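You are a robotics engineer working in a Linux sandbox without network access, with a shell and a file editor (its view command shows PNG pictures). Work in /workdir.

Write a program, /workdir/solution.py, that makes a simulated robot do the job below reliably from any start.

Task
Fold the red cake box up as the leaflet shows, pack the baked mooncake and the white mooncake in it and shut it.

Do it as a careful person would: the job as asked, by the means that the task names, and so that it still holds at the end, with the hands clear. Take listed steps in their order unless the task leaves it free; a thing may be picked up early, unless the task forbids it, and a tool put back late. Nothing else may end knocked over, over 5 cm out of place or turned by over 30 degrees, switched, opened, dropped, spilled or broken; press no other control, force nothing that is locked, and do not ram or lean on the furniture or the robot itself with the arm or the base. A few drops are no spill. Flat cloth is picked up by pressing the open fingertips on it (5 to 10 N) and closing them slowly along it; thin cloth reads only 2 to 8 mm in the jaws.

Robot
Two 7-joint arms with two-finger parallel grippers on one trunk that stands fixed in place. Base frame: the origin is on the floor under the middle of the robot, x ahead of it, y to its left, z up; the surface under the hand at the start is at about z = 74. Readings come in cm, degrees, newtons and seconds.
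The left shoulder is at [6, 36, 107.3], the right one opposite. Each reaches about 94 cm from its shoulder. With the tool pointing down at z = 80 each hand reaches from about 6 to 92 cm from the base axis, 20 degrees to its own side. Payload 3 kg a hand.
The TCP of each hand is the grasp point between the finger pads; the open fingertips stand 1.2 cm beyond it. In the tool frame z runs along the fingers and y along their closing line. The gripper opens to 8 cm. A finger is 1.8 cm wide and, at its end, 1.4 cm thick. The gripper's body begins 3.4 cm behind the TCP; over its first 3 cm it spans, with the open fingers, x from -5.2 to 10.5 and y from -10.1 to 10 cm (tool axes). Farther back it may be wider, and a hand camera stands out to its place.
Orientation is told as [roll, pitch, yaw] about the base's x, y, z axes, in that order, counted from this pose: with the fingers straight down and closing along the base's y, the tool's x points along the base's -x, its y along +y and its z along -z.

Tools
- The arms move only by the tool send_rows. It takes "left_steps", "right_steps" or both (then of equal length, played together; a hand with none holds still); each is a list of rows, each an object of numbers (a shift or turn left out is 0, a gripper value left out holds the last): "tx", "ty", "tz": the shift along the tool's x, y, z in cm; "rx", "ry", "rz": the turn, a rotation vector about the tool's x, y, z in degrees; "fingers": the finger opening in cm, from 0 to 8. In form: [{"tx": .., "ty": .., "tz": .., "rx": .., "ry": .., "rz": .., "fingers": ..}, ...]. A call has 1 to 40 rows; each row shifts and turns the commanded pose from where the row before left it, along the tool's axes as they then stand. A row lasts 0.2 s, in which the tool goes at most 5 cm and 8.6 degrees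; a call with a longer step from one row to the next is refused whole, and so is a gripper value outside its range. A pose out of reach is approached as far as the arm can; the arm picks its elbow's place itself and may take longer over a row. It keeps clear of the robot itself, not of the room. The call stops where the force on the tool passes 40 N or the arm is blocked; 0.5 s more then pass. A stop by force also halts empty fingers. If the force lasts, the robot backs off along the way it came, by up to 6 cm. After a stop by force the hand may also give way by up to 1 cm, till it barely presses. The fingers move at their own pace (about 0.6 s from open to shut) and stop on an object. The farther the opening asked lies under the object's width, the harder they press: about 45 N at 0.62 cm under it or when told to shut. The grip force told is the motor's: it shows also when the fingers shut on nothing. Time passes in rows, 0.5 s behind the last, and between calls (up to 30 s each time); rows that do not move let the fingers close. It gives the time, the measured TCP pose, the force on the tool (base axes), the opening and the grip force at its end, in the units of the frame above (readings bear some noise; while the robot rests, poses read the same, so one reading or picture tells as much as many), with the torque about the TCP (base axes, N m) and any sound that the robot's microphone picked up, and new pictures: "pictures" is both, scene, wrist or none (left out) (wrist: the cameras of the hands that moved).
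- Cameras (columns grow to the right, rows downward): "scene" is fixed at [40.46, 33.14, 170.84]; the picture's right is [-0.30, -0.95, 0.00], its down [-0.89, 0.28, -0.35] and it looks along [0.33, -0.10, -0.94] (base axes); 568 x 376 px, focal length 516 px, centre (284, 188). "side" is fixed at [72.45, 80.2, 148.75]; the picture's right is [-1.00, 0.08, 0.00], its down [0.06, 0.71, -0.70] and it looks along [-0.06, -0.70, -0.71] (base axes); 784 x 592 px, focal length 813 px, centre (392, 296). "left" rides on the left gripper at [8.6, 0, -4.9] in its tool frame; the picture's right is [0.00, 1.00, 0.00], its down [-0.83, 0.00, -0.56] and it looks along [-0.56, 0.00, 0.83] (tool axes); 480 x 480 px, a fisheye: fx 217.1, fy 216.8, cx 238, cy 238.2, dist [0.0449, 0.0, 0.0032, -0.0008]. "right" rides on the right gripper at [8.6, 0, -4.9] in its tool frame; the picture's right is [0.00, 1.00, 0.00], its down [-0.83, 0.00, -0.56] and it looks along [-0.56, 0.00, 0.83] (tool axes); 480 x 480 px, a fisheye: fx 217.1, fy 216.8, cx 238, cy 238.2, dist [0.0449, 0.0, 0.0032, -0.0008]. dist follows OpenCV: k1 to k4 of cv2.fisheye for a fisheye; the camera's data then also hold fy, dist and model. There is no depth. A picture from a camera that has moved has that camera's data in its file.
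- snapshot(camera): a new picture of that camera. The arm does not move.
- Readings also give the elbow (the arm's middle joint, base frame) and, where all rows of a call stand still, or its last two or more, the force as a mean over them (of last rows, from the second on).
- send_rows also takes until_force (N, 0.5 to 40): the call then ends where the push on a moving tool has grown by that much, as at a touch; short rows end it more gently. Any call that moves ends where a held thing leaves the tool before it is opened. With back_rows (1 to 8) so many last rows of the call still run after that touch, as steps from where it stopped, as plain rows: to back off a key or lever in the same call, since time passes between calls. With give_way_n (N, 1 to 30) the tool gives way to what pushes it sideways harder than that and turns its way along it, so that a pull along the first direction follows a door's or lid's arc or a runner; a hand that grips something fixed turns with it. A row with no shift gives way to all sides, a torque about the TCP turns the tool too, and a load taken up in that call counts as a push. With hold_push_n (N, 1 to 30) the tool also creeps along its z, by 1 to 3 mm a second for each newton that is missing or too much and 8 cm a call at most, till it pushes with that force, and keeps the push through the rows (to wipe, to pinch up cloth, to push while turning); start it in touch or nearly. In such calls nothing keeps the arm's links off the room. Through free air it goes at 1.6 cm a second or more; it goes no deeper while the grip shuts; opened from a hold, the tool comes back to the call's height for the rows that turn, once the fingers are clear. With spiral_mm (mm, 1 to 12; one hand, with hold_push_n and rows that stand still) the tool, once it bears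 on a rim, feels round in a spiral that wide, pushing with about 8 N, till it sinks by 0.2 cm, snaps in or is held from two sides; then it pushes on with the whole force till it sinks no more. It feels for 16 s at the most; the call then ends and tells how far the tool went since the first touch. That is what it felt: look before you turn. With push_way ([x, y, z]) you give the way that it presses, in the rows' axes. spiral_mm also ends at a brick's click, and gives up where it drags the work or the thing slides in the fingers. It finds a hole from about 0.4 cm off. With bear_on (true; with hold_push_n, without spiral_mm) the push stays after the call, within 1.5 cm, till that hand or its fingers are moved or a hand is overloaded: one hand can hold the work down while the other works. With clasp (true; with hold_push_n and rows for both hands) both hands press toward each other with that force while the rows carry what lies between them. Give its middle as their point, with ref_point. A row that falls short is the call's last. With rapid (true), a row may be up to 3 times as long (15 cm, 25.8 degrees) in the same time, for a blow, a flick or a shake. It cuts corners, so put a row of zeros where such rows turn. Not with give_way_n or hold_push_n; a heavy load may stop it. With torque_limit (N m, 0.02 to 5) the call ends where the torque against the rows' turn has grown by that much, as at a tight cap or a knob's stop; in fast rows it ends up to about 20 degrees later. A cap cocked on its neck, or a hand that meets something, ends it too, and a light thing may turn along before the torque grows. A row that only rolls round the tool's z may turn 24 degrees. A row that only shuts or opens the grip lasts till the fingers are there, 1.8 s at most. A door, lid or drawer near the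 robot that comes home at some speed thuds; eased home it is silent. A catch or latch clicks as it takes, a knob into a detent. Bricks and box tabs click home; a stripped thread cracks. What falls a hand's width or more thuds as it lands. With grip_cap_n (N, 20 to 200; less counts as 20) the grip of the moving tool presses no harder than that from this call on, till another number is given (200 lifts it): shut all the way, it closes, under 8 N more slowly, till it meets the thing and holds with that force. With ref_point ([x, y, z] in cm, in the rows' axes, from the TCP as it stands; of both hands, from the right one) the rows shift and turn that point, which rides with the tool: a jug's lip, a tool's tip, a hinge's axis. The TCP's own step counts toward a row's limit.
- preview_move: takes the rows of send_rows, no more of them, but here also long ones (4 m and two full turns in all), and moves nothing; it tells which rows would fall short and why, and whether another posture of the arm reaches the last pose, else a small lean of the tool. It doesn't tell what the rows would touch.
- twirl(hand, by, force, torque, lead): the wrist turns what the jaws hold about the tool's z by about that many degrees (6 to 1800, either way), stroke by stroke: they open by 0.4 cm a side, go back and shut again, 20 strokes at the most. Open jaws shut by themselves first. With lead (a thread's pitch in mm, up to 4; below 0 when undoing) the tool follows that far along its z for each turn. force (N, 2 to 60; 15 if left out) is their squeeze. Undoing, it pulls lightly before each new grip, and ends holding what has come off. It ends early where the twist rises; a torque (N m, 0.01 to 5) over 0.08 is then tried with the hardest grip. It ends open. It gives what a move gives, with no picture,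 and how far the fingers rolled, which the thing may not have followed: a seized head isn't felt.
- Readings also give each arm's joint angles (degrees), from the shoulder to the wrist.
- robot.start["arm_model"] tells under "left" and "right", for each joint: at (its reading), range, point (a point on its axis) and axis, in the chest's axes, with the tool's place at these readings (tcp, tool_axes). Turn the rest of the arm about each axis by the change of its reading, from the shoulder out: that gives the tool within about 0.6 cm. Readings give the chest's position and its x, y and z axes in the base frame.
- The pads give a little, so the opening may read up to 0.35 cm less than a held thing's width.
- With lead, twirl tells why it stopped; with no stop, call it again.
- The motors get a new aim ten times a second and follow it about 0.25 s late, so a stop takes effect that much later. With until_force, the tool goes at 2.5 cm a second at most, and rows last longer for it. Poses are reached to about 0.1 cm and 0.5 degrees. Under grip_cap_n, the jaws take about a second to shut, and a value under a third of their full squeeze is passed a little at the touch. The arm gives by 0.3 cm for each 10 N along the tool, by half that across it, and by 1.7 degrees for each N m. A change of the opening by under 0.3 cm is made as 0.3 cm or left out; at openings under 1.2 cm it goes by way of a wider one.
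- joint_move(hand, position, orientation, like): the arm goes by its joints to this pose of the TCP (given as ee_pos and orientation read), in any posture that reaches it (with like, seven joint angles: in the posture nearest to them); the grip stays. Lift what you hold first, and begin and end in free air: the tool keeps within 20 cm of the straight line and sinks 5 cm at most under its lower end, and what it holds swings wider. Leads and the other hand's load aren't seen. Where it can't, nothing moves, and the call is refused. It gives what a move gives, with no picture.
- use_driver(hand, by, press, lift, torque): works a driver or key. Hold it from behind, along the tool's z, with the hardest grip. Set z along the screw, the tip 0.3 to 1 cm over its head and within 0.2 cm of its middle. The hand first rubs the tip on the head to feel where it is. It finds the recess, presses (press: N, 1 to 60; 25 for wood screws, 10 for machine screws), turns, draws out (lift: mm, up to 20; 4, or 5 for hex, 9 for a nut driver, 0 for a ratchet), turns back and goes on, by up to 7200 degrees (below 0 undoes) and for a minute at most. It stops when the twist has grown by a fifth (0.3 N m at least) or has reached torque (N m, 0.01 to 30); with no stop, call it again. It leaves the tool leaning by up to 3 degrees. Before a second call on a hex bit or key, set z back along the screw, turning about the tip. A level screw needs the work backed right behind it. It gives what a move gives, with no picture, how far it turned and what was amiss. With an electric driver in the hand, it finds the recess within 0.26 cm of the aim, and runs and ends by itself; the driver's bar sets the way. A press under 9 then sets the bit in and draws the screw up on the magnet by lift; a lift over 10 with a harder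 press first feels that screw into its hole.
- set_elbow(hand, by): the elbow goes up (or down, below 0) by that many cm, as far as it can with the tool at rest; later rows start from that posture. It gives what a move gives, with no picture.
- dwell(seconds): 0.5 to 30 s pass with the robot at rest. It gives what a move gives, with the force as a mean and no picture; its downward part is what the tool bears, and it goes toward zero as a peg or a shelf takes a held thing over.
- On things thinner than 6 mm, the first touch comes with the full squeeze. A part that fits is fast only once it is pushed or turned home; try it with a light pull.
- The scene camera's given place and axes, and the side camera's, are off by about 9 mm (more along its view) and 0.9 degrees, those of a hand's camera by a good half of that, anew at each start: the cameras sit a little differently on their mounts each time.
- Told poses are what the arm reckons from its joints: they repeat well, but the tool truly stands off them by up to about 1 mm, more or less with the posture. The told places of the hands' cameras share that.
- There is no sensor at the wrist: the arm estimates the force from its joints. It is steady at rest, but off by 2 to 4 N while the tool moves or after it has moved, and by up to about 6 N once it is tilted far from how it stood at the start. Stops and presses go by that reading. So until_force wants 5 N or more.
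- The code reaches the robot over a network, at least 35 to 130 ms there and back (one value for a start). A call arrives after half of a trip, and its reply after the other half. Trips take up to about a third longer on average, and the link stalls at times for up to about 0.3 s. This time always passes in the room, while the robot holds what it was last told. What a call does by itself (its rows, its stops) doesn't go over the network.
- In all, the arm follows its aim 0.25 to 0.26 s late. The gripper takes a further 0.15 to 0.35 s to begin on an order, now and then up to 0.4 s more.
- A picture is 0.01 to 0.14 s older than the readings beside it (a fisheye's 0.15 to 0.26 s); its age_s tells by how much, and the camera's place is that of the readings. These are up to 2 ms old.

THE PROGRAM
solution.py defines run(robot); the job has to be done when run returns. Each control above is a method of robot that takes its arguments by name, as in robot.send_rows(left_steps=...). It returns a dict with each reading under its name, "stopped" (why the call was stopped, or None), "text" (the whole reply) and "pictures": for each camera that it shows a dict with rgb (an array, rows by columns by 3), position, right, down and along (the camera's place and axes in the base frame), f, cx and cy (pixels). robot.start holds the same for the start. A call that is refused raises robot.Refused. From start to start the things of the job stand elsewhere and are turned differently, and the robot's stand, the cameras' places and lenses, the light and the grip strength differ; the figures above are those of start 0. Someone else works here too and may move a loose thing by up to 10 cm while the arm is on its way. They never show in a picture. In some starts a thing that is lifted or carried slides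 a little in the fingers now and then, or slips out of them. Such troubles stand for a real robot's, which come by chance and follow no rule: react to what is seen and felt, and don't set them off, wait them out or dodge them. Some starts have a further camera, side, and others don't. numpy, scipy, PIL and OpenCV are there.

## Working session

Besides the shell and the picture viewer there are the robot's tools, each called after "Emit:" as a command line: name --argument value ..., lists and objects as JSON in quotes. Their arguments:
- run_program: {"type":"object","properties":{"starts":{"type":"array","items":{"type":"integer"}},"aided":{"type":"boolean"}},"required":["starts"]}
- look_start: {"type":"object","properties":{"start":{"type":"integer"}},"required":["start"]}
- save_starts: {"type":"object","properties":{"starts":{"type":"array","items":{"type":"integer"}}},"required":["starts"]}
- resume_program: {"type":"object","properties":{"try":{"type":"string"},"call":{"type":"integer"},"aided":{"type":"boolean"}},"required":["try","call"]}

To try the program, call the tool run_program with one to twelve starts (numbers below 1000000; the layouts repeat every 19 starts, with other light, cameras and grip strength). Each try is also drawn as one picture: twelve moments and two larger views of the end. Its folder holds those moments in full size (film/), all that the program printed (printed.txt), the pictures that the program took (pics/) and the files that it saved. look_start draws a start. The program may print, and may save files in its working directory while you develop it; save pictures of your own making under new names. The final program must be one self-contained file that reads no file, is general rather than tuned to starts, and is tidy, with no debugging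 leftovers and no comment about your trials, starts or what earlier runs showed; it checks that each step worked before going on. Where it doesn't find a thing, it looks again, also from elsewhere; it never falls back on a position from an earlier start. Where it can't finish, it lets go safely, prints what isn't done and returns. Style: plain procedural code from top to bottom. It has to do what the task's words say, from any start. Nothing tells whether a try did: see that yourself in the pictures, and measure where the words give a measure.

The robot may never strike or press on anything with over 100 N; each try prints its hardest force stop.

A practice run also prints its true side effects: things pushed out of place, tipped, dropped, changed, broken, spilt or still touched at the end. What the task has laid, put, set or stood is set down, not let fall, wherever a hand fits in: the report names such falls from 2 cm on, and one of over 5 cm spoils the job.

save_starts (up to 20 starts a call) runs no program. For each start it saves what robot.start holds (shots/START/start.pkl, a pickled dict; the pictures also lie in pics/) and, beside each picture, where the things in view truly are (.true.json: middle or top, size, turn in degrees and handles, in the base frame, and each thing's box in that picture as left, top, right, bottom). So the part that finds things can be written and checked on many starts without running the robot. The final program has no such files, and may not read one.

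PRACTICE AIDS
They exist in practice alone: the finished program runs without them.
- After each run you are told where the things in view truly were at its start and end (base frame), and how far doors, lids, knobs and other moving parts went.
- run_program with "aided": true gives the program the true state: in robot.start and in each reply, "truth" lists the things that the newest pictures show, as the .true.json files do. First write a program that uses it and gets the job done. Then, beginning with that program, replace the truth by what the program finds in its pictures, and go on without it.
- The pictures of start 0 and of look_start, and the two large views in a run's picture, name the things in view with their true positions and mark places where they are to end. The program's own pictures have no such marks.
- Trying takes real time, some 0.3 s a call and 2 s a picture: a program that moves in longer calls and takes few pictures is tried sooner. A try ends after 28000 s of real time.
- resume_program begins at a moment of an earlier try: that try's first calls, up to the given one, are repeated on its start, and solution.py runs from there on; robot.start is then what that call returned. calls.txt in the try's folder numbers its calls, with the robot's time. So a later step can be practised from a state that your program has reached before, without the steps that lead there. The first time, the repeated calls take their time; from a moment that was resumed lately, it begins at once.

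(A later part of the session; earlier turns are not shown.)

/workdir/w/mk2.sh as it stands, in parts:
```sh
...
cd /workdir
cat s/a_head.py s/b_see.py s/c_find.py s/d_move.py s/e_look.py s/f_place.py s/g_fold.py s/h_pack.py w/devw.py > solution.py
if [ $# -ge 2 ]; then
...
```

```bash
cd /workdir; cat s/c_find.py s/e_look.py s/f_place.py
```

```text
def table_edge(views, first, last):
    """The longest straight edge of the table that faces between these bearings: its outward normal and offset."""
    points, outs = [], []
    for view in views:
        places = grid(view['position'], 60, 0.25)
        rgb = colours(view, places)
        wood = cv2.GaussianBlur(np.float32(is_wood(rgb)), (0, 0), 2.5)
        hidden = cv2.dilate(np.uint8((rgb.sum(-1) == 0) | (is_red(rgb) & (rgb[..., 0] > 90))), np.ones((7, 7)))
        border = (np.abs(wood - 0.5) < 0.1) & (hidden == 0)
        slope = np.stack(np.gradient(wood)[::-1], -1)[border]
        points.append(places[border])
        outs.append(np.degrees(np.arctan2(-slope[:, 1], -slope[:, 0])))
    points, outs = np.vstack(points), np.concatenate(outs)
    best = np.zeros((0, 2)), first
    for facing in np.arange(first, last, 0.5):
        alike = points[np.abs(wrap(outs - facing)) < 15]
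        offsets = alike @ heading(facing)[:2]
        counts, ticks = np.histogram(offsets, np.arange(-150, 150, 0.25))
        peak = ticks[np.argmax(np.convolve(counts, [1, 1, 1, 1], 'same'))]
        best = max(best, (alike[np.abs(offsets - peak) < 0.6], facing), key=lambda pair: len(pair[0]))
    if len(best[0]) < 80:
        return None
    normal = np.append(np.linalg.svd(best[0] - best[0].mean(0), full_matrices=False)[2][1], 0)
    normal *= np.sign(normal @ heading(best[1]))
    return normal, np.median(best[0] @ normal[:2])


def looks_like(cake, rgb):
    r, g, b = np.moveaxis(rgb, -1, 0)
    if cake == 'white':
        return (b > 0.76 * r) & (g > 0.85 * r) & (b < 1.12 * r) & (r > 70)
    return (g > 0.38 * r) & (g < 0.69 * r) & (b < 0.62 * g) & (r > 40)


def spot_cake(view, cake, middle, half, foot=BOARD):
    """How clearly a round patch of that cake's colour and size stands out near the middle, and where."""
    places = grid(middle, half + 5, 0.2)
    rgb = colours(view, places, foot + CAKE_HEIGHT / 2)
    patch = np.float32(looks_like(cake, rgb))
    radius = np.linalg.norm(grid((0, 0), 4.7, 0.2) + 0.1, axis=-1)
    disc, ring = np.float32(radius < CAKE_RADIUS - 0.2), np.float32((radius > CAKE_RADIUS + 0.7) & (radius < 4.6))
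    score = cv2.filter2D(patch, -1, disc / disc.sum() - ring / ring.sum())
    score[(places @ S['out'][:2] > S['edge']) | (np.linalg.norm(places - middle[:2], axis=-1) > half)] = 0
    centre = places[np.unravel_index(np.argmax(score), score.shape)]
    for _ in range(3):
        near = (patch > 0) & (np.linalg.norm(places - centre, axis=-1) < CAKE_RADIUS + 0.8)
        centre = places[near].mean(0) if near.any() else centre
    return score.max(), np.array([*centre, S['table'] + foot + CAKE_HEIGHT / 2])


# ---------------------------------------------------------------- keeping track of the box

def axes():
    return heading(S['box']['yaw']), heading(S['box']['yaw'] + 90)


def at(a, b=0.0, z=0.0):
    u, v = axes()
    return np.array([S['box']['x'], S['box']['y'], S['table']]) + a * u + b * v + z * Z


def side_toward(way):
    return 1 if axes()[1] @ way > 0 else -1


def lid_point(back, lid, distance):
    """The point on the lid's mid-plane that far from its hinge, at these angles of back wall and lid."""
    return at(-FLOOR_U - WALL * cos(back) - distance * cos(back + lid), 0,
              CARD / 2 + WALL * sin(back) + distance * sin(back + lid))


def lid_rise():
    """The angle at which the lid's end stands over the foot of the back wall."""
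    end = lid_point(S['box']['back'], S['box']['lid'], LID) - at(-FLOOR_U)
    return bearing([-end @ axes()[0], end[2]])


def picture(camera):
    view = S['robot'].snapshot(camera=camera)['pictures'][camera]
    return {**view, **{key: np.array(view[key]) for key in ('position', 'right', 'down', 'along')}, 'camera': camera}


def overlook(height=28.0, swing=0.0):
    """Pictures from both hands, held side by side over the box."""
    points = model(S['box'])[1]
    middle = (points.min(0) + points.max(0)) / 2
    middle = np.array([*middle[:2], S['table'] + height]) - max(middle[0] - 54, 0) * S['along']
    aside = (12 + abs(swing) / 30) * S['out']
    middle -= max(reach('right', middle - aside) - 73, 0) * unit((middle - aside - SHOULDER['right']) * [1, 1, 0])
    travel({hand: (middle + SIGN[hand] * aside, stance(SIGN[hand] * rot(Z, swing) @ S['out']), 8.0)
            for hand in HANDS}, height)
    return [picture(hand) for hand in HANDS]


def guesses():
    """The box as it should be folded now and, if that differs, as it was last seen to be folded."""
    changed = any(abs(S['box'][name] - angle) > 10 for name, angle in S['folds'].items())
    return [S['box'], {**S['box'], **S['folds']}][:1 + changed]


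def search():
    """Finds the box anew: with the scene camera, or else with the hands' cameras from a few places."""
    travel({hand: rest_pose(hand) for hand in HANDS}, 35)
    finds = []
    for camera, y in (('scene', 0), ('left', 20), ('right', -20), ('left', 0)):
        if camera in HANDS:
            travel({camera: (np.array([52, y, S['table'] + 42]), DOWN, 8.0), OTHER[camera]: rest_pose(OTHER[camera])}, 35)
        view = picture(camera)
        finds += [search_box(view, guess, (55, y)) for guess in guesses()]
        overlap, state = max(finds, key=lambda pair: pair[0])
        if overlap > 0.7:
            break
    if overlap < 0.55:
        raise Trouble('the box is not to be seen')
    S['box'] = state


def look(*creases):
    """Measures where the box stands and how far these creases are folded."""
    for height in (28, 31, 34):
        S['views'] = views = overlook(height)
        fits = []
        for guess in guesses():
            state, share = fit_box(views, rough_fit(views, guess, creases), creases)
            if share > 0.45 and cover(views, state) > 0.7:
                state = {**guess, **{name: state[name] for name in ('x', 'y', 'yaw', *creases)}}
                fits.append((share + cover(views, state) - 0.07 * len(fits), state))
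        if fits:
            state = max(fits, key=lambda pair: pair[0])[1]
            moved = np.hypot(state['x'] - S['box']['x'], state['y'] - S['box']['y'])
            S['box'], S['folds'] = state, {name: state[name] for name in CREASES}
            if moved < 4:
                return
        else:
            search()
    raise Trouble('the box does not look as it should')


def survey():
    """Finds the blank, the table's left edge and the cakes, and how the hands' cameras sit on their mounts."""
    search()
    views = overlook(30, -70) + overlook(24, 70) + overlook()
    S['mounts'] = {}
    S['box'], share = fit_box(views, rough_fit(views[-2:], S['box']), cameras=HANDS, reaches=(2, 1.5, 0.8, 0.4, 0.4))
    edge = table_edge(views, 60, 160)
    if share < 0.5 or edge is None:
        raise Trouble('the pictures of the blank and the table do not agree')
    S['out'], S['edge'] = edge
    S['along'] = np.cross(S['out'], Z)
    travel({hand: rest_pose(hand) for hand in HANDS}, 35)
    scene = picture('scene')
    fit_box([scene, *views], S['box'], cameras=('scene',), reaches=(3, 2, 1.5, 0.8, 0.4))
    for cake in CAKES:
        S['cakes'][cake] = max((spot_cake(view, cake, at(0) + 25 * S['along'], 35) for view in (scene, *views)),
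                               key=lambda pair: pair[0])[1]


# ---------------------------------------------------------------- bringing the box to its places

def middle_of(state):
    return np.array([state['x'], state['y'], S['table']])


def placed(middle, yaw):
    return {**S['box'], 'x': middle[0], 'y': middle[1], 'yaw': yaw}


def room(state):
    """How far the box would be from the nearest cake that is still to be packed."""
    points = model(state)[1][:, :2]
    return min((np.linalg.norm(points - cake[:2], axis=1).min() for cake in S['cakes'].values()), default=99)


def reach(hand, p):
    return np.linalg.norm((p - SHOULDER[hand])[:2])


def station(front, inside, spot=0.0, ahead=0.0, inward=20.0):
    """The box with its front that way and its middle that far inside the edge, the part at u = spot handy for both
    arms. The right hand has to get as far as ahead of that part and inward of the edge."""
    for s in np.arange(80, -20, -0.5):
        work = S['edge'] * S['out'] + s * S['along']
        if (work - 8 * S['out'])[0] < 53 and reach('right', work + ahead * S['along'] - inward * S['out']) < 76:
            goal = placed(work - inside * S['out'] - spot * front, bearing(front))
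            if room(goal) > 7.5:
                return goal
    raise Trouble('there is no room to work at the edge of the table')


def passage(goal):
    """The box's states on its way to the goal. It turns near the table's edge and clear of the cakes."""
    a, b = middle_of(S['box']), middle_of(goal)
    turn = wrap(goal['yaw'] - S['box']['yaw'])
    count = int(abs(turn) / 3 + np.linalg.norm(b - a) / 1.5) + 2
    pivot = (a + b) / 2
    if abs(turn) > 50:
        pivot += 2 * S['out'] + abs((b - a) @ S['along']) / 2 * S['along']
    margin = min(7.5, room(S['box']) - 0.2)
    for back in range(0, 20, 2):
        bends = np.array([a, pivot - back * S['along'], b])
        way = [placed([np.interp(t, [0, 0.5, 1], bends[:, k]) for k in (0, 1)],
                      S['box']['yaw'] + turn * np.interp(t, [0.2, 0.8], [0, 1])) for t in sweep(0, 1, 1 / count)]
        if min(map(room, way)) > margin:
            break
    return way


def riding(pose, way):
    """The poses of a hand that keeps this hold of the box while the box goes through these states."""
    turns = [rot(Z, state['yaw'] - S['box']['yaw']) for state in way]
    return [(middle_of(state) + turn @ (pose[0] - at(0)), turn @ pose[1]) for state, turn in zip(way, turns)]


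def easiest(holds, way):
    """Of several holds (hand, point, axes, ...), the one that strains its arm least all the way."""
    return min(holds, key=lambda hold: max(strain(hold[0], *pose) for pose in riding(hold[1:3], [S['box'], *way])))


def drag(goal):
    """Draws the flat blank over the table under two fingertips on a side panel, where they can turn it best."""
    way, v = passage(goal), axes()[1]
    side = side_toward(-S['out'])
    point = at(0, side * (FLOOR_V + (2.4 if S['box']['side', side] < 17 else -2.5)), CARD)
    hand, _, R = easiest([(h, point, stance(x, -x, 26)) for h in HANDS for x in (v, -v)], way)
    travel({OTHER[hand]: rest_pose(OTHER[hand])}, 28)
    hold(hand, point, R, 8, 14)
    seen = rough_fit([picture('scene')], S['box'])
    if np.linalg.norm(middle_of(seen) - at(0)) > 2:
        S['box'] = seen
    else:
        poses, S['box'] = riding(S['aim'][hand], way), goal
        go(hand, poses, step=0.8, turn=2)
    lift([hand])


def grip_side(hand, side, camera, a=0.0, lean=0.0, press=0.0, upright=91):
    """Takes a side wall from above, sets it upright (or to that angle) and bears down on it.

    Gives the hand's pose as a function of the wall's angle."""
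    outward, hinge = side * axes()[1], at(a, side * FLOOR_V, CARD / 2)

    def pose(angle, height=2 - press / STIFFNESS):
        turn = rot(np.cross(Z, outward), 90 - angle)
        R = turn @ stance(camera, camera, lean)
        return hinge + height * turn[:, 2] - TIP * R[:, 2], R

    angle = np.clip(S['box']['side', side] - 3, 70, upright)
    travel({hand: (*pose(angle, 6), 3.6)})
    go(hand, [pose(angle, 2)], until_force=10)
    go(hand, [(*pose(angle, 2), 0.0)] * 7, grip_cap_n=40)
    if not 0.1 < jaws(hand)[0] < 0.8:
        raise Trouble('the %s hand missed the side wall' % hand)
    go(hand, [pose(upright, 2), pose(upright)], step=0.3, turn=4)
    return pose


def slide(goal):
    """Slides the box by a side wall. Once the lid is up, the hand keeps to the front, clear of lid and cakes."""
    way, u = passage(goal), axes()[0]
    spot, cameras = (3.6, [u]) if lid_rise() > 24 else (0.0, [u, -u])
    holds = [(h, at(spot, side * FLOOR_V, 3), stance(x), side) for h in HANDS for side in (1, -1) for x in cameras]
    hand, _, R, side = easiest(holds, way)
    travel({OTHER[hand]: rest_pose(OTHER[hand])}, 28)
    grip_side(hand, side, R[:, 0], spot)
    poses, S['box'] = riding(S['aim'][hand], way), goal
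    go(hand, poses)
    let_go(hand)


def bring(front, inside, spot=0.0, slack=0.9, skew=4.0, **limits):
    """Drags or slides the box till it stands at that station."""
    for _ in range(6):
        goal = station(front, inside, spot, **limits)
        off = middle_of(goal) + spot * front - at(spot)
        if abs(off @ S['out']) < slack and abs(off @ S['along']) < 2.5 and axes()[0] @ front > cos(skew):
            return
        if min(S['box'][name] for name in SIDES) > 55:
            slide(goal)
        else:
            drag(goal)
        look()
    raise Trouble('the box does not get to its place')


def lengthwise():
    """The way along the table's edge that is nearer to the way the box's front faces."""
    return S['along'] * (1 if axes()[0] @ S['along'] > 0 else -1)
```

```bash
cd /workdir; cat s/g_fold.py; cat w/devw.py; cat w/mk2.sh w/sum.sh w/lg.sh w/final.sh
```

```text
# ---------------------------------------------------------------- folding

def edge_at(point, outward, lean):
    """The pose, leaning outward, at which the inner edge of the fingertips is at the point."""
    R = stance(outward, outward, lean)
    return point - TIP * R[:, 2] + FINGER_HALF * R[:, 0], R


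def pusher(hinge, outward, length, angle, lean, grab):
    """The pose at which both fingers bear on the outside of a panel that stands at that angle."""
    radial, normal = outward * cos(angle) + Z * sin(angle), outward * sin(angle) - Z * cos(angle)
    edge = hinge + length * radial + grab * (stance(outward, outward, lean)[:, 2] if angle < 90 - lean else -radial)
    gap = CARD / 2 + (2 * FINGER_HALF * max(0, -sin(angle + lean)) if angle > 90 else 0)
    return edge_at(edge + gap * normal, outward, lean)


def come_in(hand, pose, offset, width):
    """Comes down beside a pose and then moves in to it."""
    travel({hand: (pose[0] + offset, pose[1], width)})
    go(hand, [pose], step=0.8)


def stand_by(hand):
    """Moves a hand out of the way of the other, which is about to hold the box."""
    p, R = S['aim'][hand]
    go(hand, [(p + 10 * SIGN[hand] * S['out'], R)])


def crease_right(kind, spot, hook, hinge, length, width):
    """Holds the right panel of a pair flat and tips the rest of the box up, which starts that panel's crease."""
    left = side_toward(S['out'])
    outward = left * axes()[1]
    stand_by('left')
    hold('right', at(spot, -left * (hinge + 2.1), CARD), stance(-outward, -outward, 26), width, 20)
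    pivot = at(hook, -left * hinge, CARD / 2)

    def arc(angle):
        return pusher(pivot, outward, 2 * hinge + length, angle, 35, 1.8)

    come_in('left', arc(-2), 2.5 * outward, 2.5)
    go('left', [arc(angle) for angle in sweep(-2, 46, 3)])
    attempt({'left': [arc(angle) for angle in (*sweep(46, 64, 3), 64)]})
    go('left', [arc(angle) for angle in sweep(55, 28, 3)], step=1.5)
    go('right', [shifted('right', 1.0 * Z), shifted('right', 4 * Z - 1.5 * outward)], step=0.5)
    go('left', [arc(angle) for angle in sweep(28, -2, 3)] + [(arc(-2)[0] + 3 * outward, arc(-2)[1])])
    S['box'][kind, -left] = 28
    look((kind, left), (kind, -left))
    if S['box'][kind, -left] < 17:
        raise Trouble('the right %s has not begun to fold' % kind)


def overfold(hand, kind, spot, hinge, length, width, last):
    """Folds the panel on this hand's side far past upright, so that it springs back to about upright."""
    side = side_toward(SIGN[hand] * S['out'])
    outward, now = side * axes()[1], S['box'][kind, side]
    raised, end_grab = hand == 'right' or now > 20, 0.5 if kind == 'wing' else 1.5

    def arc(angle):
        lean = 35 if hand == 'left' else np.interp(angle, [20, 80], [18, 28])
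        grab = np.interp(angle, [20, 50, 140, 175], [0.85 if raised else 1.6, 0.34 * length, 0.31 * length, end_grab])
        p, R = pusher(at(spot, side * hinge, CARD / 2), outward, length, angle, lean, grab)
        sunk = S['table'] + 0.3 - p[2] - tip_corners(R, width)[:, 2].min()
        return p + (max(sunk, 0) if raised else 0) * Z, R

    first = max(now - 12, 20) if raised else -2
    come_in(hand, arc(first), (1.5 if raised else 2) * outward, width)
    go(hand, [arc(angle) for angle in sweep(first, 130, 6)], until_force=17)
    idle = force(hand)[2]
    attempt({hand: [arc(angle) for angle in (*sweep(130, last, 4), last)]}, until_force=22)
    for _ in range(3):
        if kind == 'wing' and force(hand)[2] < idle + 9:
            attempt({hand: [shifted(hand, -0.2 * Z)] * 2})
    go(hand, [arc(angle) for angle in sweep(last - 10, 68, 8)])
    S['box'][kind, side] = 85


def fold_pair(kind, front, spot, hook, hinge, length, width, last, enough):
    """Folds up both sides or both wings, with the box's front facing that way. The left one overhangs the edge."""
    if min(S['box'][kind, side] for side in (1, -1)) >= enough:
        return
    bring(front, hinge + 0.5, spot)
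    left = side_toward(S['out'])
    if S['box'][kind, -left] < 17:
        crease_right(kind, spot, hook, hinge, length, width)
        bring(front, hinge + 0.5, spot, slack=length - 2.7, skew=10)
    todo = [hand for hand in HANDS if S['box'][kind, left * SIGN[hand]] < enough]
    stand_by(todo[0])
    for hand in todo:
        holder = OTHER[hand]
        away = left * SIGN[holder] * axes()[1]
        cramped = S['box'][kind, left * SIGN[holder]] > 40
        lean, offset = (8, 5.6 if kind == 'wing' else 5) if cramped else (21, hinge - 3.9)
        hold(holder, at(spot * 0.95, 0, CARD) + offset * away, stance(away, away, lean), width + 1.5, 26, 8)
        overfold(hand, kind, spot, hinge, length, width, last)
        lift(HANDS)
        if hand != todo[-1]:
            go(holder, [shifted(holder, 8 * away)])
            if twist(hand) > 60:
                travel({hand: rest_pose(hand)}, 28)
    look((kind, 1), (kind, -1))
    if min(S['box'][kind, side] for side in (1, -1)) < enough:
        raise Trouble('a %s does not stand up' % kind)


def fold_sides():
    fold_pair('side', lengthwise(), 0.0, -3.5, FLOOR_V, WALL, 6.0, 160, 68)


def ear_peg(end, side, angle, R):
    """Where the shut fingers stand to hold an ear at that angle."""
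    u, v = axes()
    radial, normal = end * u * cos(angle) - side * v * sin(angle), end * u * sin(angle) + side * v * cos(angle)
    height = np.interp(angle, [20, 100], [1.7, 3.0])
    radius = np.interp(angle, [10, 60, 90, 150], [5.5, 4.2, 3.8, 3.3])
    thick = np.interp(angle, [20, 90], [1.4, 1.9])
    gap = CARD / 2 + FINGER_HALF * abs(normal @ unit(R[:, 0] * [1, 1, 0])) + thick * abs(normal @ R[:, 1])
    hinge = at(end * EAR_U, side * (FLOOR_V + height / np.tan(np.radians(S['box']['side', side]))), height)
    return hinge + radius * radial + gap * normal - TIP * R[:, 2], R


def ear(end, side):
    return 'front ear' if end > 0 else 'back ear', side


def sweep_ear(hand, end, side, R, first, last):
    travel({hand: (*ear_peg(end, side, first, R), 0.0)}, 8.5)
    go(hand, [ear_peg(end, side, angle, R) for angle in sweep(first, last, 10)])
    back = [ear_peg(end, side, angle, R) for angle in sweep(last, 70, 12)]
    go(hand, back + [(back[-1][0] + 4 * Z, R)])
    S['box'][ear(end, side)] = 85


def fold_ears():
    """Each hand takes the ears on its side while the other holds the opposite wall. Where the table stands askew to
    the robot, each takes the ears at one end instead, while the other holds down the opposite end."""
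    bring(lengthwise(), FLOOR_V + 0.5, slack=2.5)
    (u, v), askew = axes(), S['along'][1] > sin(22)
    for hand in HANDS:
        holder, side, end = OTHER[hand], side_toward(SIGN[hand] * S['out']), SIGN[hand] * round(u @ S['along'])
        ears, away = ([(end, 1), (end, -1)], end * u) if askew else ([(1, side), (-1, side)], side * v)
        ears, R = [pair for pair in ears if S['box'][ear(*pair)] < 50], stance(away, away, 15 if askew else 20)
        if not ears:
            continue
        travel({holder: rest_pose(holder)}, 28)
        travel({hand: (ear_peg(*ears[0], -45, R)[0] + 6 * Z, R, 0.0)}, 8)
        if askew:
            hold(holder, at(-14.8 * end, 0, CARD), stance(away, -away, 22), 8, 20)
        else:
            camera = min((u, -u), key=lambda x: abs(wrist_turn(holder, at(0, -side * FLOOR_V), stance(x))[1]))
            grip_side(holder, -side, camera, press=15, upright=70)
        for pair in ears:
            sweep_ear(hand, *pair, R, -45, 162)
        let_go(holder, 8 if askew else 3.6)
    look(*SIDES, *EARS)
    if min(S['box'][name] for name in EARS) < 50:
        raise Trouble('an ear is not folded in')


def roller(camera, a, z, tilt, width):
    """The pose, with the jaws across the front wall, at which the inner finger's pad ends at u = a and height z."""
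    u = axes()[0]
    R = stance(camera, u, tilt)
    return at(a, 0, z) + 4.6 * camera + width / 2 * (u * cos(tilt) - Z * sin(tilt)) - TIP * R[:, 2], R, width


def roll(held, camera):
    """Lifts the overhanging front wall and bends its inner half over the ears and down. The held side leans till the
    wall has pushed its ear in, and then stands upright as the wall's stop."""
    def path(*poses):
        return [roller(camera, *pose) for pose in poses]

    u = axes()[0]
    stand_by('left')
    side_at = grip_side('right', held, -u, -3.8, 20, 12, 74)
    come_in('left', roller(camera, 17, -2.7, 40, 5.5), 2.5 * u, 5.5)
    go('left', [roller(camera, a, z, 40, 5.5) for a, z in ((16.5, 0), (15.2, 2.6), (13.5, 5), (11, 7))], step=0.7)
    go('right', [side_at(91)], turn=4)
    go('left', path((8.5, 7.9, 40, 5.5), (6.2, 7.9, 40, 5.5), (4.2, 7.7, 40, 5.5), (2.9, 6.7, 38, 5.5)), step=0.6)
    go('left', path((2.2, 5.6, 32, 5.5)), step=0.2, turn=2)
    let_go('right')
    go('right', [shifted('right', 6 * Z - 8 * u)])
    for _ in range(6):
        if not attempt({'left': path((2, 4, 20, 5.1), (2.5, 2.9, 10, 4.4))}, step=0.25, turn=3, until_force=13):
            break
        go('left', path((2.1, 5.7, 28, 5.4)) * 3, step=0.4)
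    else:
        raise Trouble('the inner wall is stuck on an ear')
    for pose in path((3.3, 2, 0, 3.55), (4.2, 1.3, 0, 2.65), (5, 1.1, 0, 1.85)):
        attempt({'left': [pose] * 3}, step=0.3, turn=3, grip_cap_n=200)


def roll_front():
    """Rolls the front wall, pinches its halves together and presses on its top till the tabs click home."""
    bring(S['out'], FLOOR_U + 0.3, slack=0.6, ahead=-FLOOR_V, inward=11)
    far = side_toward(S['along'])
    held = far if reach('right', at(-3.8, far * FLOOR_V)) < 72 else -far
    camera = -held * axes()[1]
    if S['box']['front'] < 80:
        roll(held, camera)
    else:
        travel({'left': roller(camera, 4.8, 1.1, 0, 3)})
    S['box'].update(front=90, top=82, inner=97)
    S['box'].update({(kind, side): 90 for kind in ('side', 'front ear') for side in (1, -1)})
    for _ in range(3):
        attempt({'left': [roller(camera, 5.95, 1.1, 0, 0.75)] * 5}, step=0.3, grip_cap_n=200)
        if not 0.7 < jaws('left')[0] < 1.35:
            raise Trouble('the inner wall has not come down')
        attempt({'left': [roller(camera, 5.95, 0.1, 0, 0.75)] * 2}, step=0.2)
        if not S['clicks']:
            attempt({'left': [(*S['aim']['left'], 0.35)] * 5})
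        attempt({'left': [(*S['aim']['left'], 2)] * 4 + [roller(camera, 5.35, 1.1, 0, 2)]}, step=0.3)
        if S['clicks']:
            break
    let_go('left')
    if S['clicks']:
        S['folds'] = {name: S['box'][name] for name in CREASES}
    look('front')
    if not S['clicks'] or S['box']['front'] < 80:
        raise Trouble('the tabs of the front wall are not home')


def fold_wings():
    fold_pair('wing', -S['along'], WING_U, WING_U, WING_V, SKIRT, 2.5, 188, 82)


def fold_flap():
    """Folds the flap up to a right angle only: it has to keep enough spring to hold the lid shut."""
    bring(-S['out'], 0.5 - FLAP_U, inward=20)
    u = axes()[0]

    def arc(angle):
        return pusher(at(FLAP_U, 0, CARD / 2), -u, SKIRT, angle, 35, np.interp(angle, [0, 20, 75], [1.7, 1.2, 1.0]))

    stand_by('left')
    hold('right', at(-17.2, 0, CARD), stance(u, u, 24), 7, 25)
    come_in('left', arc(-2), -2 * u, 5)
    go('left', [arc(angle) for angle in (*sweep(-2, 95, 7), 95, *sweep(95, 35, 8))] + [(arc(35)[0] - 2 * u, arc(35)[1])])
    lift(HANDS)
    S['box']['flap'] = 47
    look('flap')
    if S['box']['flap'] < 33:
        raise Trouble('the flap is not folded up')


def hang_lid(slack, skew):
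    """Brings the box to where the back wall and the lid overhang the table's edge, turned toward the robot's left."""
    front = rot(Z, np.clip(90 - bearing(S['out']), -25, 25)) @ -S['out']
    bring(front, FLOOR_U + 1.0, slack=slack, skew=skew, inward=24)


def raise_back():
    """Folds the back ears till they clear the back wall, and swings that wall up by the lid's flap."""
    if lid_rise() >= 24:
        return
    hang_lid(0.6, 4)
    u = axes()[0]

    def arc(back):
        lid = np.clip(back, 0, 12)
        return pusher(lid_point(back, lid, LID), -u, 2.0, back + lid + 50, 48, 0)

    stand_by('left')
    hold('right', at(6.5, 0, WALL + CARD), stance(u, u, 45), 8, 20)
    for side in (1, -1):
        sweep_ear('left', -1, side, stance(-u, -u, 5), 62, 180)
    come_in('left', arc(-2), -3.5 * u, 6)
    go('left', [arc(back) for back in (*sweep(-2, 90, 3.7), 90, *sweep(90, 22, 5))], step=2)
    attempt({'left': [shifted('left', -2 * u), (shifted('left', 4 * Z - 3 * u)[0], stance(-u, -u, 10))]})
    lift(['right'])
    S['box'].update(back=37, lid=2)
    look('back', 'lid')
    if lid_rise() < 24:
        raise Trouble('the back wall has not come up')


# ================================================================ development wrapper
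import json, sys, time, traceback
np.set_printoptions(precision=2, suppress=True, linewidth=200)
D = {'T': {}, 'n': 0, 'last': {}, 'log': None}
TN = {'front': 'front wall', 'back': 'back wall', 'lid': 'lid', 'flap': 'lid flap', 'top': 'front wall top', 'inner': 'inner wall'}
def log(*a):
    if D['log'] is None: D['log'] = open('log.txt', 'w')
    print(*a, file=D['log']); D['log'].flush()
def note(r):
    t = r.get('truth')
    if t:
        for x in (t['things'] if isinstance(t, dict) and 'things' in t else t): D['T'][x['name']] = x
def extra(r):
    return ' / '.join(l for l in r['text'].split('\n') if not l.startswith(('left_', 'right_', 'chest', 'clock', 'stops so', 'left joints', 'right joints')))[:330]
def angles():
    return {''.join(w[0] for w in n[13:].split()): t['now'] for n, t in D['T'].items() if 'now' in t}
def true_box():
    b = D['T'].get('red cake box')
    if b is None: return S['box']['x'], S['box']['y'], S['box']['yaw'], 0, 0
    return b['centre'][0], b['centre'][1], wrap(b['yaw'] - 90), b['tilt'], b['centre'][2] - 74
def stack():
    f, names = sys._getframe(3), []
    while f and f.f_code.co_name != 'carry_out':
        if f.f_code.co_name not in ('move', 'go', 'attempt', '<lambda>', '<genexpr>', '<listcomp>', 'call', 'wrapped'): names.append('%s' % f.f_code.co_name + (':%d' % f.f_lineno if not names else ''))
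        f = f.f_back
    return '<'.join(names[:3])
def st(r, tag):
    x, y, yaw, tilt, z = true_box(); c = np.array([x, y, 74.0]); u, v = heading(yaw), heading(yaw + 90)
    o = '%d t%.0f %s' % (D['n'], r['clock'], tag)
    for h in HANDS:
        p = np.array(r[h + '_ee_pos']) - c; F = np.array(r[h + '_wrist_force'])
        if p[2] < 21: o += ' |%s %.2f %.2f %.2f F %.0f %.0f %.0f w%.2f g%.1f' % (h[0], p @ u, p @ v, p[2], F @ u, F @ v, F[2], r[h + '_grip_width'], r[h + '_gripper_force'])
    b = (round(x, 1), round(y, 1), round(yaw), round(tilt))
    if b != D.get('b'): o += ' |box %s %s y%s t%s' % b
    D['b'] = b
    ch = {k: a for k, a in angles().items() if abs(D['last'].get(k, 0) - a) > 0.9}
    D['last'].update(ch)
    log(o, ' '.join('%s=%.0f' % kv for kv in sorted(ch.items())), extra(r))
class Proxy:
    def __init__(self, robot): self.r = robot; self.Refused = robot.Refused; self.start = robot.start
    def __getattr__(self, name):
        def call(*a, **k):
            D['n'] += 1; D['name'] = name
            try: r = getattr(self.r, name)(*a, **k)
            except self.Refused as e:
                log(D['n'], 'REFUSED', name, e); raise
            note(r)
            if name != 'snapshot': open('texts.txt', 'a').write('--- %d\n%s\n' % (D['n'], r['text']))
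            def inner(): st(r, stack())
            if name != 'snapshot': inner()
            if name == 'send_rows' and (r['stopped'] or 'out of reach' in r['text']):
                log('     joints', *[(h, np.round(r[h + '_joint angles']).astype(int).tolist(), np.round(r[h + '_ee_pos'], 1).tolist()) for h in HANDS])
            return r
        return call
def short(name): return name if isinstance(name, str) else name[0].replace(' ', '') + '%+d' % name[1]
def compare(tag, creases=()):
    x, y, yaw, tilt, z = true_box(); b = S['box']
    log('  ==', tag, 'err %.2f %.2f yaw %.1f' % (b['x'] - x, b['y'] - y, wrap(b['yaw'] - yaw)), 'at %.1f %.1f %.0f' % (b['x'], b['y'], b['yaw']),
        ' '.join('%s=%.0f' % (short(n), b[n]) for n in creases), '| true', ' '.join('%s=%.0f' % kv for kv in sorted(angles().items()) if abs(kv[1]) > 2), '| share', D.get('share'))
_look, _fit_box, _carry_out, _run, _Trouble = look, fit_box, carry_out, run, Trouble
def fit_box(*a, **k):
    r = _fit_box(*a, **k); D['share'] = round(float(r[1]), 2); return r
def look(*creases, **k):
    t = time.process_time(); before = dict(S['box'])
    try: return _look(*creases, **k)
    finally:
        import pickle; pickle.dump(dict(before=before, after=S['box'], creases=creases, views=S.get('views'), T=D['T'], mounts=S['mounts'], table=S['table']), open('look_%03d.pkl' % D['n'], 'wb'))
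        compare('look cpu %.1f' % (time.process_time() - t), creases)
class Trouble(Exception):
    def __init__(self, text): super().__init__(text); log('  !! TROUBLE', text); D.setdefault('troubles', []).append('%d:%s' % (D['n'], str(text)[:60]))
def plain(x):
    if isinstance(x, np.ndarray): return {'np': x.tolist()}
    if isinstance(x, dict): return {'dict': [[list(k) if isinstance(k, tuple) else k, plain(v)] for k, v in x.items()]}
    if isinstance(x, (tuple, list)): return {'list': [plain(v) for v in x]}
    return x.item() if isinstance(x, np.generic) else x
def unplain(x):
    if not isinstance(x, dict): return x
    if 'np' in x: return np.array(x['np'])
    if 'list' in x: return [unplain(v) for v in x['list']]
    return {tuple(k) if isinstance(k, list) else k: unplain(v) for k, v in x['dict']}
class Enough(BaseException): pass
def carry_out(step, creases):
    number = [s[1] for s in STEPS].index(step)
    if RESUME and number < RESUME['step']: return None
    if RESUME and number == RESUME['step']:
        S.update(unplain(RESUME['S'])); D['n'] = RESUME['call']; D['T'].update(RESUME['T']); note(S['reply'])
    json.dump({'step': number, 'call': D['n'], 'T': D['T'], 'S': plain({k: v for k, v in S.items() if k not in ('robot', 'reply', 'views')})}, open('state_%d.json' % number, 'w'))
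    if number > LAST: raise Enough
    log('#### STEP', number, STEPS[number][0], 'after call', D['n'])
    fault = _carry_out(step, creases)
    if number == 0 and not fault:
        compare('survey'); log('  out', S['out'], 'edge', S['edge'], 'mounts', S['mounts'], 'table', S['table'])
    for c in CAKES:
        t = D['T'].get(c + ' mooncake'); mine = {**S['cakes'], **S['packed']}.get(c)
        if t and mine is not None and number in (0, 7, 8): log('  cake', c, 'err', mine - t['centre'], 'true', t['centre'], 'tilt', t['tilt'])
    return fault
def run(robot):
    note(robot.start)
    try: _run(Proxy(robot))
    except Enough: print('stopped after step', LAST)
    except Exception: log(traceback.format_exc()); print(traceback.format_exc()[-600:])
    print('troubles', D.get('troubles'), 'calls', D['n'], 'clock %.0f' % S['reply']['clock'])
#!/bin/sh
# mk2.sh [LAST] | mk2.sh RUN STEP [LAST]
cd /workdir
cat s/a_head.py s/b_see.py s/c_find.py s/d_move.py s/e_look.py s/f_place.py s/g_fold.py s/h_pack.py w/devw.py > solution.py
if [ $# -ge 2 ]; then
  f=$(ls runs/$1*/state_$2.json)
  python - "$f" "${3:-99}" <<'P' >> solution.py
import json,sys
d=json.load(open(sys.argv[1])); print('RESUME =',repr(d)); print('LAST =',sys.argv[2]); print('resume',sys.argv[1].split('/')[1],'call',d['call'],file=sys.stderr)
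P
else
  echo "RESUME = None; LAST = ${1:-99}" >> solution.py
fi
python -c "import ast;ast.parse(open('/workdir/solution.py').read())"
#!/bin/sh
# sum.sh RUN: looks, troubles and steps only
for d in /workdir/runs/$1_start*; do echo "=== $(basename $d)"; grep -E "^(####|  ==|  !!|  cake|Traceback)|stopped in|out of reach|REFUSED" $d/log.txt | sed -E 's/ \(the readings are from after the stop\)//; s/; the commanded pose is now the measured one//; s/approached as far as the arm can: //; s/\|[lr] [-0-9. ]+F[-0-9. ]+w[0-9.]+ g[-0-9.]+ //g; s/look cpu [0-9.]+ //' | cut -c1-${2:-210}; done
#!/bin/sh
# lg.sh RUN START FROM TO [WIDTH]: compact log without routine lines
f=$(ls /workdir/runs/$1_start$2/log.txt)
awk -v a=${3:-0} -v b=${4:-9999} '{ if ($1 ~ /^[0-9]+$/) n=$1 } n>=a && n<=b' $f | grep -v -E "^[0-9]+ t[0-9]+ (travel|lift|hold|stand_by|let_go|retreat|come_in):[^ ]* (\|[lr] [-0-9. ]+F[-0-9. ]+w[0-9.]+ g[-0-9.]+ )*(\|box [-0-9. ]+y-?[0-9]+ t0 )? *$" | sed -E 's/ \(the readings are from after the stop\)//; s/; the commanded pose is now the measured one//; s/approached as far as the arm can: //; s/<[a-z_]+<[a-z_]+ / /' | cut -c1-${5:-260}
#!/bin/sh
cd /workdir
cat s/a_head.py s/b_see.py s/c_find.py s/d_move.py s/e_look.py s/f_place.py s/g_fold.py s/h_pack.py > solution.py
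python -m pyflakes solution.py 2>/dev/null; awk 'length > 120 {print "long line " NR}' solution.py
```

```bash
cd /workdir; sh w/lg.sh 056 101 380 480 300
```

```text
  == look cpu 1.6 err -0.10 -0.09 yaw -0.2 at 52.7 5.1 -90  | true bw=35 fw=90 iw=98 lbe=88 lf=45 lfe=90 llw=92 ls=89 rbe=88 rfe=90 rlw=96 rs=90 wt=81 | share 0.83
  cake baked err [-0.12  0.07  0.  ] true [49.4, 5.3, 75.6] tilt 0
  cake white err [-0.09 -1.05  0.  ] true [56.8, 5.4, 75.6] tilt 0
#### STEP 9 shutting the lid after call 384
394 t887 tuck:1271<shut |l -9.72 0.10 5.05 F -3 -0 -0 w5.98 g0.0 |r 7.67 -0.03 5.81 F 3 -2 13 w7.99 g0.6 bw=89 l=5 lbe=90 rbe=90 
395 t888 tuck:1272<shut |l -8.46 0.09 5.18 F -4 3 0 w5.98 g0.2 |r 7.67 -0.02 5.80 F 3 -3 14 w7.99 g0.1 bw=90 l=26 
396 t891 tuck:1274<shut |l -7.85 0.13 3.33 F -4 0 5 w5.98 g0.0 |r 7.67 -0.02 5.80 F 3 -2 14 w7.99 g0.0 l=58 lbe=90 
397 t894 tuck:1277<shut |l -7.87 0.17 3.16 F -2 -1 2 w5.98 g0.2 |r 11.48 -0.06 8.71 F -0 -1 -1 w7.99 g0.2 |box 52.7 5.1 y-90 t0 l=60 
398 t895 tuck:1278<shut |l -7.88 0.17 3.17 F -1 0 2 w5.98 g0.1 |r 8.28 -0.09 11.77 F 1 -2 1 w7.99 g0.0  
399 t902 tuck:1279<shut |l -7.98 0.16 3.14 F -4 0 0 w5.98 g0.0 |r 6.21 -0.02 9.14 F 4 -1 2 w7.99 g0.1 bw=89 l=62 lbe=90 lf=105 
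400 t904 tuck:1284<shut |l -8.03 0.13 3.18 F -7 -1 6 w5.98 g0.0 |r 6.31 0.07 8.34 F 4 -1 1 w7.99 g0.0 |box 52.7 5.0 y-90 t0 bw=90 l=64 lf=107 
401 t905 tuck:1284<shut |l -8.05 0.13 2.76 F -7 1 9 w5.98 g0.5 |r 6.38 0.03 7.49 F 5 -1 1 w7.99 g0.0 l=68 lf=110 
402 t906 tuck:1284<shut |l -8.02 0.15 2.71 F -8 -1 19 w5.98 g0.0 |r 6.51 -0.04 6.73 F 3 -1 2 w7.99 g0.1 lf=109 
  !! TROUBLE the flap does not go in behind the front wall
403 t908 retreat:564 |l -8.09 0.03 2.10 F -6 -0 7 w5.98 g0.0 |r 6.56 0.09 6.72 F 4 -2 2 w7.99 g0.1 |box 52.6 5.0 y-90 t0 l=75 lf=111 
404 t911 retreat:567 |l -14.15 0.20 14.26 F -0 1 -1 w5.98 g0.0 |r 5.83 0.09 6.75 F 0 -0 2 w7.99 g0.0 |box 52.6 4.4 y-90 t0 bw=79 l=57 lf=68 
406 t915 retreat:567 |l -14.11 0.20 14.24 F -1 0 -2 w5.98 g0.1 |r 13.07 0.04 18.57 F 0 -1 -0 w7.99 g0.1 bw=48 l=39 lbe=88 lf=63 rbe=88 
408 t920 straighten:486<retreat  
410 t923 straighten:486<retreat  
424 t951 straighten:486  
429 t963 straighten:486  
439 t983 straighten:486  
444 t992 straighten:486  
448 t1000 straighten:486  
463 t1032 straighten:486  
467 t1039 straighten:486  
  !! TROUBLE the box does not look as it should
  == look cpu 11.0 err -0.14 3.73 yaw -10.0 at 52.5 8.1 -100 back=32 lid=10 flap=41 | true bw=48 fw=90 iw=98 l=39 lbe=88 lf=63 lfe=90 llw=92 ls=89 rbe=88 rfe=90 rlw=96 rs=90 wt=81 | share 0.28
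473 t1048 straighten:486<retreat  
475 t1053 straighten:486<retreat  
```

```bash
cd /workdir; grep -n "STEP 9" runs/056_start100/log.txt; sh w/lg.sh 056 100 0 999 300 | sed -n '/STEP 9/,$p' | grep -E "tuck|shut|==" 
```

```text
358:#### STEP 9 shutting the lid after call 367
#### STEP 9 shutting the lid after call 367
377 t887 tuck:1271<shut |l -9.60 0.09 4.95 F -1 2 0 w5.98 g0.0 |r 7.64 -0.05 5.85 F -1 -5 16 w7.99 g0.7 bw=90 l=5 lbe=90 rbe=90 
378 t888 tuck:1272<shut |l -8.39 0.14 4.97 F -2 1 2 w5.98 g0.1 |r 7.64 -0.04 5.85 F -0 -5 16 w7.99 g0.8 l=28 
379 t891 tuck:1274<shut |l -7.79 0.14 3.21 F -5 2 6 w5.98 g0.1 |r 7.64 -0.04 5.85 F -0 -4 15 w7.99 g0.4 l=59 lbe=90 rbe=90 
380 t894 tuck:1277<shut |l -7.90 0.21 3.01 F -1 3 1 w5.98 g0.0 |r 11.33 -0.12 8.77 F -2 -3 -1 w7.97 g0.1 |box 52.8 5.0 y-90 t0 l=62 
381 t896 tuck:1278<shut |l -7.92 0.21 2.99 F -1 3 0 w5.98 g0.0 |r 8.15 -0.08 11.74 F -1 -3 1 w7.97 g0.1  
382 t900 tuck:1279<shut |l -7.99 0.12 2.96 F -5 1 -1 w5.98 g0.0 |r 6.53 -0.09 9.16 F 3 -1 1 w7.97 g0.0 |box 52.9 5.1 y-90 t0 l=64 lbe=90 lf=95 rbe=90 
383 t902 tuck:1284<shut |l -7.95 0.12 3.08 F -4 3 3 w5.96 g0.1 |r 6.67 0.04 8.34 F 2 -0 1 w7.97 g0.0 |box 52.8 5.1 y-90 t0 l=65 lf=101 
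384 t903 tuck:1284<shut |l -8.04 0.16 2.74 F -6 2 7 w5.98 g0.0 |r 6.57 0.00 7.47 F 2 -0 1 w7.97 g0.1 |box 52.8 5.0 y-90 t0 l=68 lf=105 
385 t904 tuck:1284<shut |l -8.07 0.04 2.27 F -5 3 7 w5.96 g0.1 |r 6.65 0.01 6.83 F 2 0 0 w7.97 g0.0 l=74 lf=106 
386 t905 tuck:1284<shut |l -8.18 0.02 1.87 F -4 -1 7 w5.98 g0.2 |r 6.98 0.02 6.77 F 2 0 -1 w7.97 g0.1 l=80 lf=97 
387 t906 tuck:1284<shut |l -8.11 0.06 1.86 F -2 -0 11 w5.98 g0.0 |r 7.03 0.02 6.81 F 0 0 -1 w7.97 g0.1  
388 t909 tuck:1287<shut |l -8.10 0.08 1.86 F -2 0 10 w5.98 g0.0 |r 5.35 0.01 9.86 F 0 -1 -1 w7.97 g0.1  
389 t912 shut:1299 |l -8.19 0.09 1.83 F -2 1 9 w5.98 g0.1 |r 5.04 0.00 6.49 F -1 -1 1 w7.97 g0.2 |box 52.8 4.9 y-90 t0 l=90 lf=90 
390 t916 shut:1300 |l -8.18 0.10 1.83 F -1 1 10 w5.98 g0.0 |r 13.63 -0.13 15.00 F -2 -1 0 w7.97 g0.0  
391 t918 shut:1302 |l -8.18 -0.01 1.83 F -4 2 8 w5.98 g0.0 |r 9.10 -0.22 14.98 F -2 -1 0 w7.97 g0.0 |box 52.9 0.4 y-90 t0  
392 t922 shut:1304 |l -16.13 0.10 11.47 F 2 1 -0 w5.98 g0.1 |r 9.00 -0.11 14.97 F -2 -1 0 w7.97 g0.0 |box 52.8 0.3 y-90 t0 bw=87 l=93 lf=86 
  == look cpu 5.3 err -0.03 0.02 yaw -0.5 at 52.8 0.3 -91 back=87 lid=91 flap=90 | true bw=87 fw=90 iw=98 l=93 lbe=89 lf=86 lfe=90 llw=95 ls=90 rbe=89 rfe=90 rlw=95 rs=90 wt=81 | share 0.76
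```

```bash
cd /workdir; for d in runs/05[46]_start*; do echo -n "$(basename $d): "; grep -E "^[0-9]+ t[0-9]+ tuck:" $d/log.txt | tail -9 | awk '{printf "(%s %s %s) ", $7, $9, $11}'; echo; done; sh w/lg.sh 056 97 405 460 330
```

```text
054_start0: (3.09 -0 2) (3.10 1 3) (3.04 -2 -0) (3.07 -2 2) (2.79 -6 10) (2.23 -4 9) (1.88 -3 8) (1.86 -4 13) (1.87 -1 7) 
054_start10: (3.05 -2 4) (3.05 -0 4) (2.99 -4 3) (3.07 -4 5) (2.68 -4 8) (2.23 -4 9) (1.96 -4 8) (1.89 -4 11) (1.90 -2 14) 
054_start11: (3.10 1 2) (3.06 1 1) (3.06 -3 2) (3.10 -2 4) (2.69 -3 8) (2.30 -3 9) (1.94 -3 8) (1.89 -4 12) (1.89 -0 10) 
054_start12: (3.13 -0 3) (3.13 -0 3) (3.07 -4 1) (3.11 -5 3) (2.73 -6 7) (2.25 -6 8) (1.90 -5 7) (1.87 -5 10) (1.85 -3 11) 
054_start16: (3.04 -2 2) (3.03 -1 2) (3.00 -3 1) (3.05 -3 2) (2.69 -3 5) (2.32 -4 8) (1.88 -4 5) (1.87 -4 11) (1.87 -2 9) 
054_start3: (3.05 -1 2) (3.03 -1 3) (3.01 -4 1) (3.07 -4 3) (2.69 -4 6) (2.30 -7 10) (1.91 -6 6) (1.89 -8 11) (1.87 -2 10) 
054_start4: (3.05 0 3) (3.05 2 4) (2.97 -3 0) (3.09 -4 4) (2.79 0 6) (2.21 -1 6) (1.97 -2 8) (1.89 -2 10) (1.89 1 12) 
054_start5: 
056_start100: (3.01 -1 1) (2.99 -1 0) (2.96 -5 -1) (3.08 -4 3) (2.74 -6 7) (2.27 -5 7) (1.87 -4 7) (1.86 -2 11) (1.86 -2 10) 
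056_start101: (5.05 -3 -0) (5.18 -4 0) (3.33 -4 5) (3.16 -2 2) (3.17 -1 2) (3.14 -4 0) (3.18 -7 6) (2.76 -7 9) (2.71 -8 19) 
056_start102: 
056_start103: (3.03 -1 1) (3.03 -1 1) (2.98 -4 -1) (3.11 -7 4) (2.71 -4 7) (2.30 -4 8) (1.88 -5 5) (1.85 -5 10) (1.88 -2 6) 
056_start108: (3.03 -0 4) (2.98 1 2) (2.95 -3 1) (3.01 -3 3) (2.77 -4 5) (2.35 -5 6) (2.01 -3 7) (1.91 -3 12) (1.90 -1 11) 
056_start109: (3.03 0 0) (3.03 1 1) (2.97 -3 -0) (3.14 -4 4) (2.80 -3 5) (2.27 -2 6) (2.00 -4 7) (1.93 -2 9) (1.92 -2 8) 
056_start111: (2.97 -1 3) (2.97 0 3) (2.95 -4 1) (3.03 -4 3) (2.69 -3 5) (2.27 -4 8) (1.94 -4 7) (1.88 -5 11) (1.85 -2 9) 
056_start112: (2.98 -3 -0) (2.97 -2 0) (2.95 -7 -0) (3.10 -5 2) (2.83 -7 8) (2.21 -6 7) (1.94 -8 6) (1.90 -7 9) (1.90 -7 11) 
056_start113: (3.09 -1 1) (3.09 -1 0) (3.10 -4 -1) (3.14 -5 4) (2.63 -5 5) (2.28 -6 6) (1.89 -6 6) (1.88 -6 10) (1.88 -3 9) 
056_start95: (3.10 0 3) (3.09 -0 3) (3.04 -4 1) (3.09 -4 4) (2.62 -3 7) (2.30 -4 8) (1.94 -4 5) (1.90 -7 13) (1.87 -3 10) 
056_start97: (3.15 -2 4) (3.13 -1 2) (3.10 -5 2) (3.16 -6 5) (2.64 -7 10) (2.27 -3 10) (1.96 -7 10) (1.87 -8 14) (1.87 -4 16) 
056_start98: 
405 t932 tuck:1271<shut |l -9.74 0.04 5.05 F -2 -1 -3 w6.02 g0.0 |r 7.57 0.12 5.82 F 1 -1 14 w8.00 g0.1 bw=89 l=5 lbe=90 
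406 t934 tuck:1272<shut |l -8.51 0.05 5.12 F -3 -0 0 w6.02 g0.0 |r 7.57 0.13 5.81 F 1 -1 14 w8.00 g0.1 bw=90 l=27 rbe=90 
407 t937 tuck:1274<shut |l -7.83 0.06 3.23 F -3 -3 4 w6.02 g0.1 |r 7.58 0.13 5.81 F 3 -2 16 w8.00 g0.1 l=60 
408 t939 tuck:1277<shut |l -7.91 0.05 3.15 F -2 -2 4 w6.02 g0.0 |r 11.41 0.05 8.76 F -1 1 -1 w8.00 g0.0 |box 53.0 10.0 y-90 t0  
409 t941 tuck:1278<shut |l -7.90 0.06 3.13 F -1 -2 2 w6.02 g0.0 |r 8.20 0.14 11.69 F -1 -0 -0 w8.00 g0.0 l=60 
410 t948 tuck:1279<shut |l -8.00 -0.01 3.10 F -5 -2 2 w6.02 g0.0 |r 6.16 0.01 9.14 F 3 -1 1 w8.00 g0.1 |box 53.1 10.0 y-90 t0 bw=90 l=62 lf=104 
411 t949 tuck:1284<shut |l -7.96 0.00 3.16 F -6 -1 5 w6.02 g0.1 |r 6.29 -0.07 8.23 F 2 -0 1 w8.00 g0.0 bw=90 l=64 lf=108 
412 t950 tuck:1284<shut |l -8.03 -0.03 2.64 F -7 0 10 w6.02 g0.1 |r 6.42 -0.05 7.45 F 2 -0 -0 w8.00 g0.0 l=70 lf=110 
413 t952 tuck:1284<shut |l -8.16 -0.01 2.27 F -3 -0 10 w5.98 g0.1 |r 6.45 0.04 6.76 F 3 -0 -1 w8.00 g0.1 |box 53.1 9.9 y-90 t0 l=74 
414 t953 tuck:1284<shut |l -8.19 0.03 1.96 F -7 -1 10 w6.02 g0.1 |r 6.79 0.05 6.78 F 4 -0 -1 w8.00 g0.0 l=78 lf=103 
415 t953 tuck:1284<shut |l -8.18 0.01 1.87 F -8 -3 14 w6.02 g0.0 |r 6.93 -0.03 6.80 F 3 0 -1 w8.00 g0.1 l=80 lf=97 
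416 t956 tuck:1287<shut |l -8.18 0.00 1.87 F -4 -2 16 w6.02 g0.0 |r 5.58 0.00 9.90 F -0 0 -1 w8.00 g0.1 |box 53.1 9.8 y-90 t0  right hand out of reach, row 11 (row 11: the arm would meet the other arm; short by 0.8 cm and 1.0 degrees)
     joints ('left', [63, 37, -35, 130, 37, 26, -91], [53.1, 18.0, 75.9]) ('right', [-2, 37, 39, 122, -5, 16, -56], [53.1, 4.2, 83.9])
  !! TROUBLE a hand fell short
418 t961 retreat:567 |l -14.24 -0.18 13.55 F 1 -3 2 w6.02 g0.1 |r 5.01 0.13 9.88 F -0 1 -0 w8.00 g0.0 |box 53.0 9.2 y-90 t0 bw=86 l=77 lf=92 
422 t970 straighten:486<retreat  
424 t974 straighten:486<retreat  
438 t1004 straighten:486  
442 t1012 straighten:486  
444 t1018 straighten:486  
449 t1030 straighten:486  
  !! TROUBLE the box is not to be seen
  == look cpu 4.1 err 0.09 0.83 yaw 0.1 at 53.1 10.0 -90 back=36 lid=1 flap=43 | true bw=86 fw=89 iw=97 l=77 lbe=89 lf=92 lfe=90 llw=91 ls=91 rbe=89 rfe=90 rlw=95 rs=89 wt=82 | share 0.58
454 t1038 straighten:486<retreat  
456 t1041 straighten:486<retreat  
  == look cpu 3.1 err 0.08 0.05 yaw 0.6 at 53.1 9.3 -89 back=86 lid=76 flap=55 | true bw=86 fw=89 iw=97 l=77 lbe=89 lf=92 lfe=90 llw=91 ls=91 rbe=89 rfe=90 rlw=95 rs=89 wt=82 | share 0.8
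```

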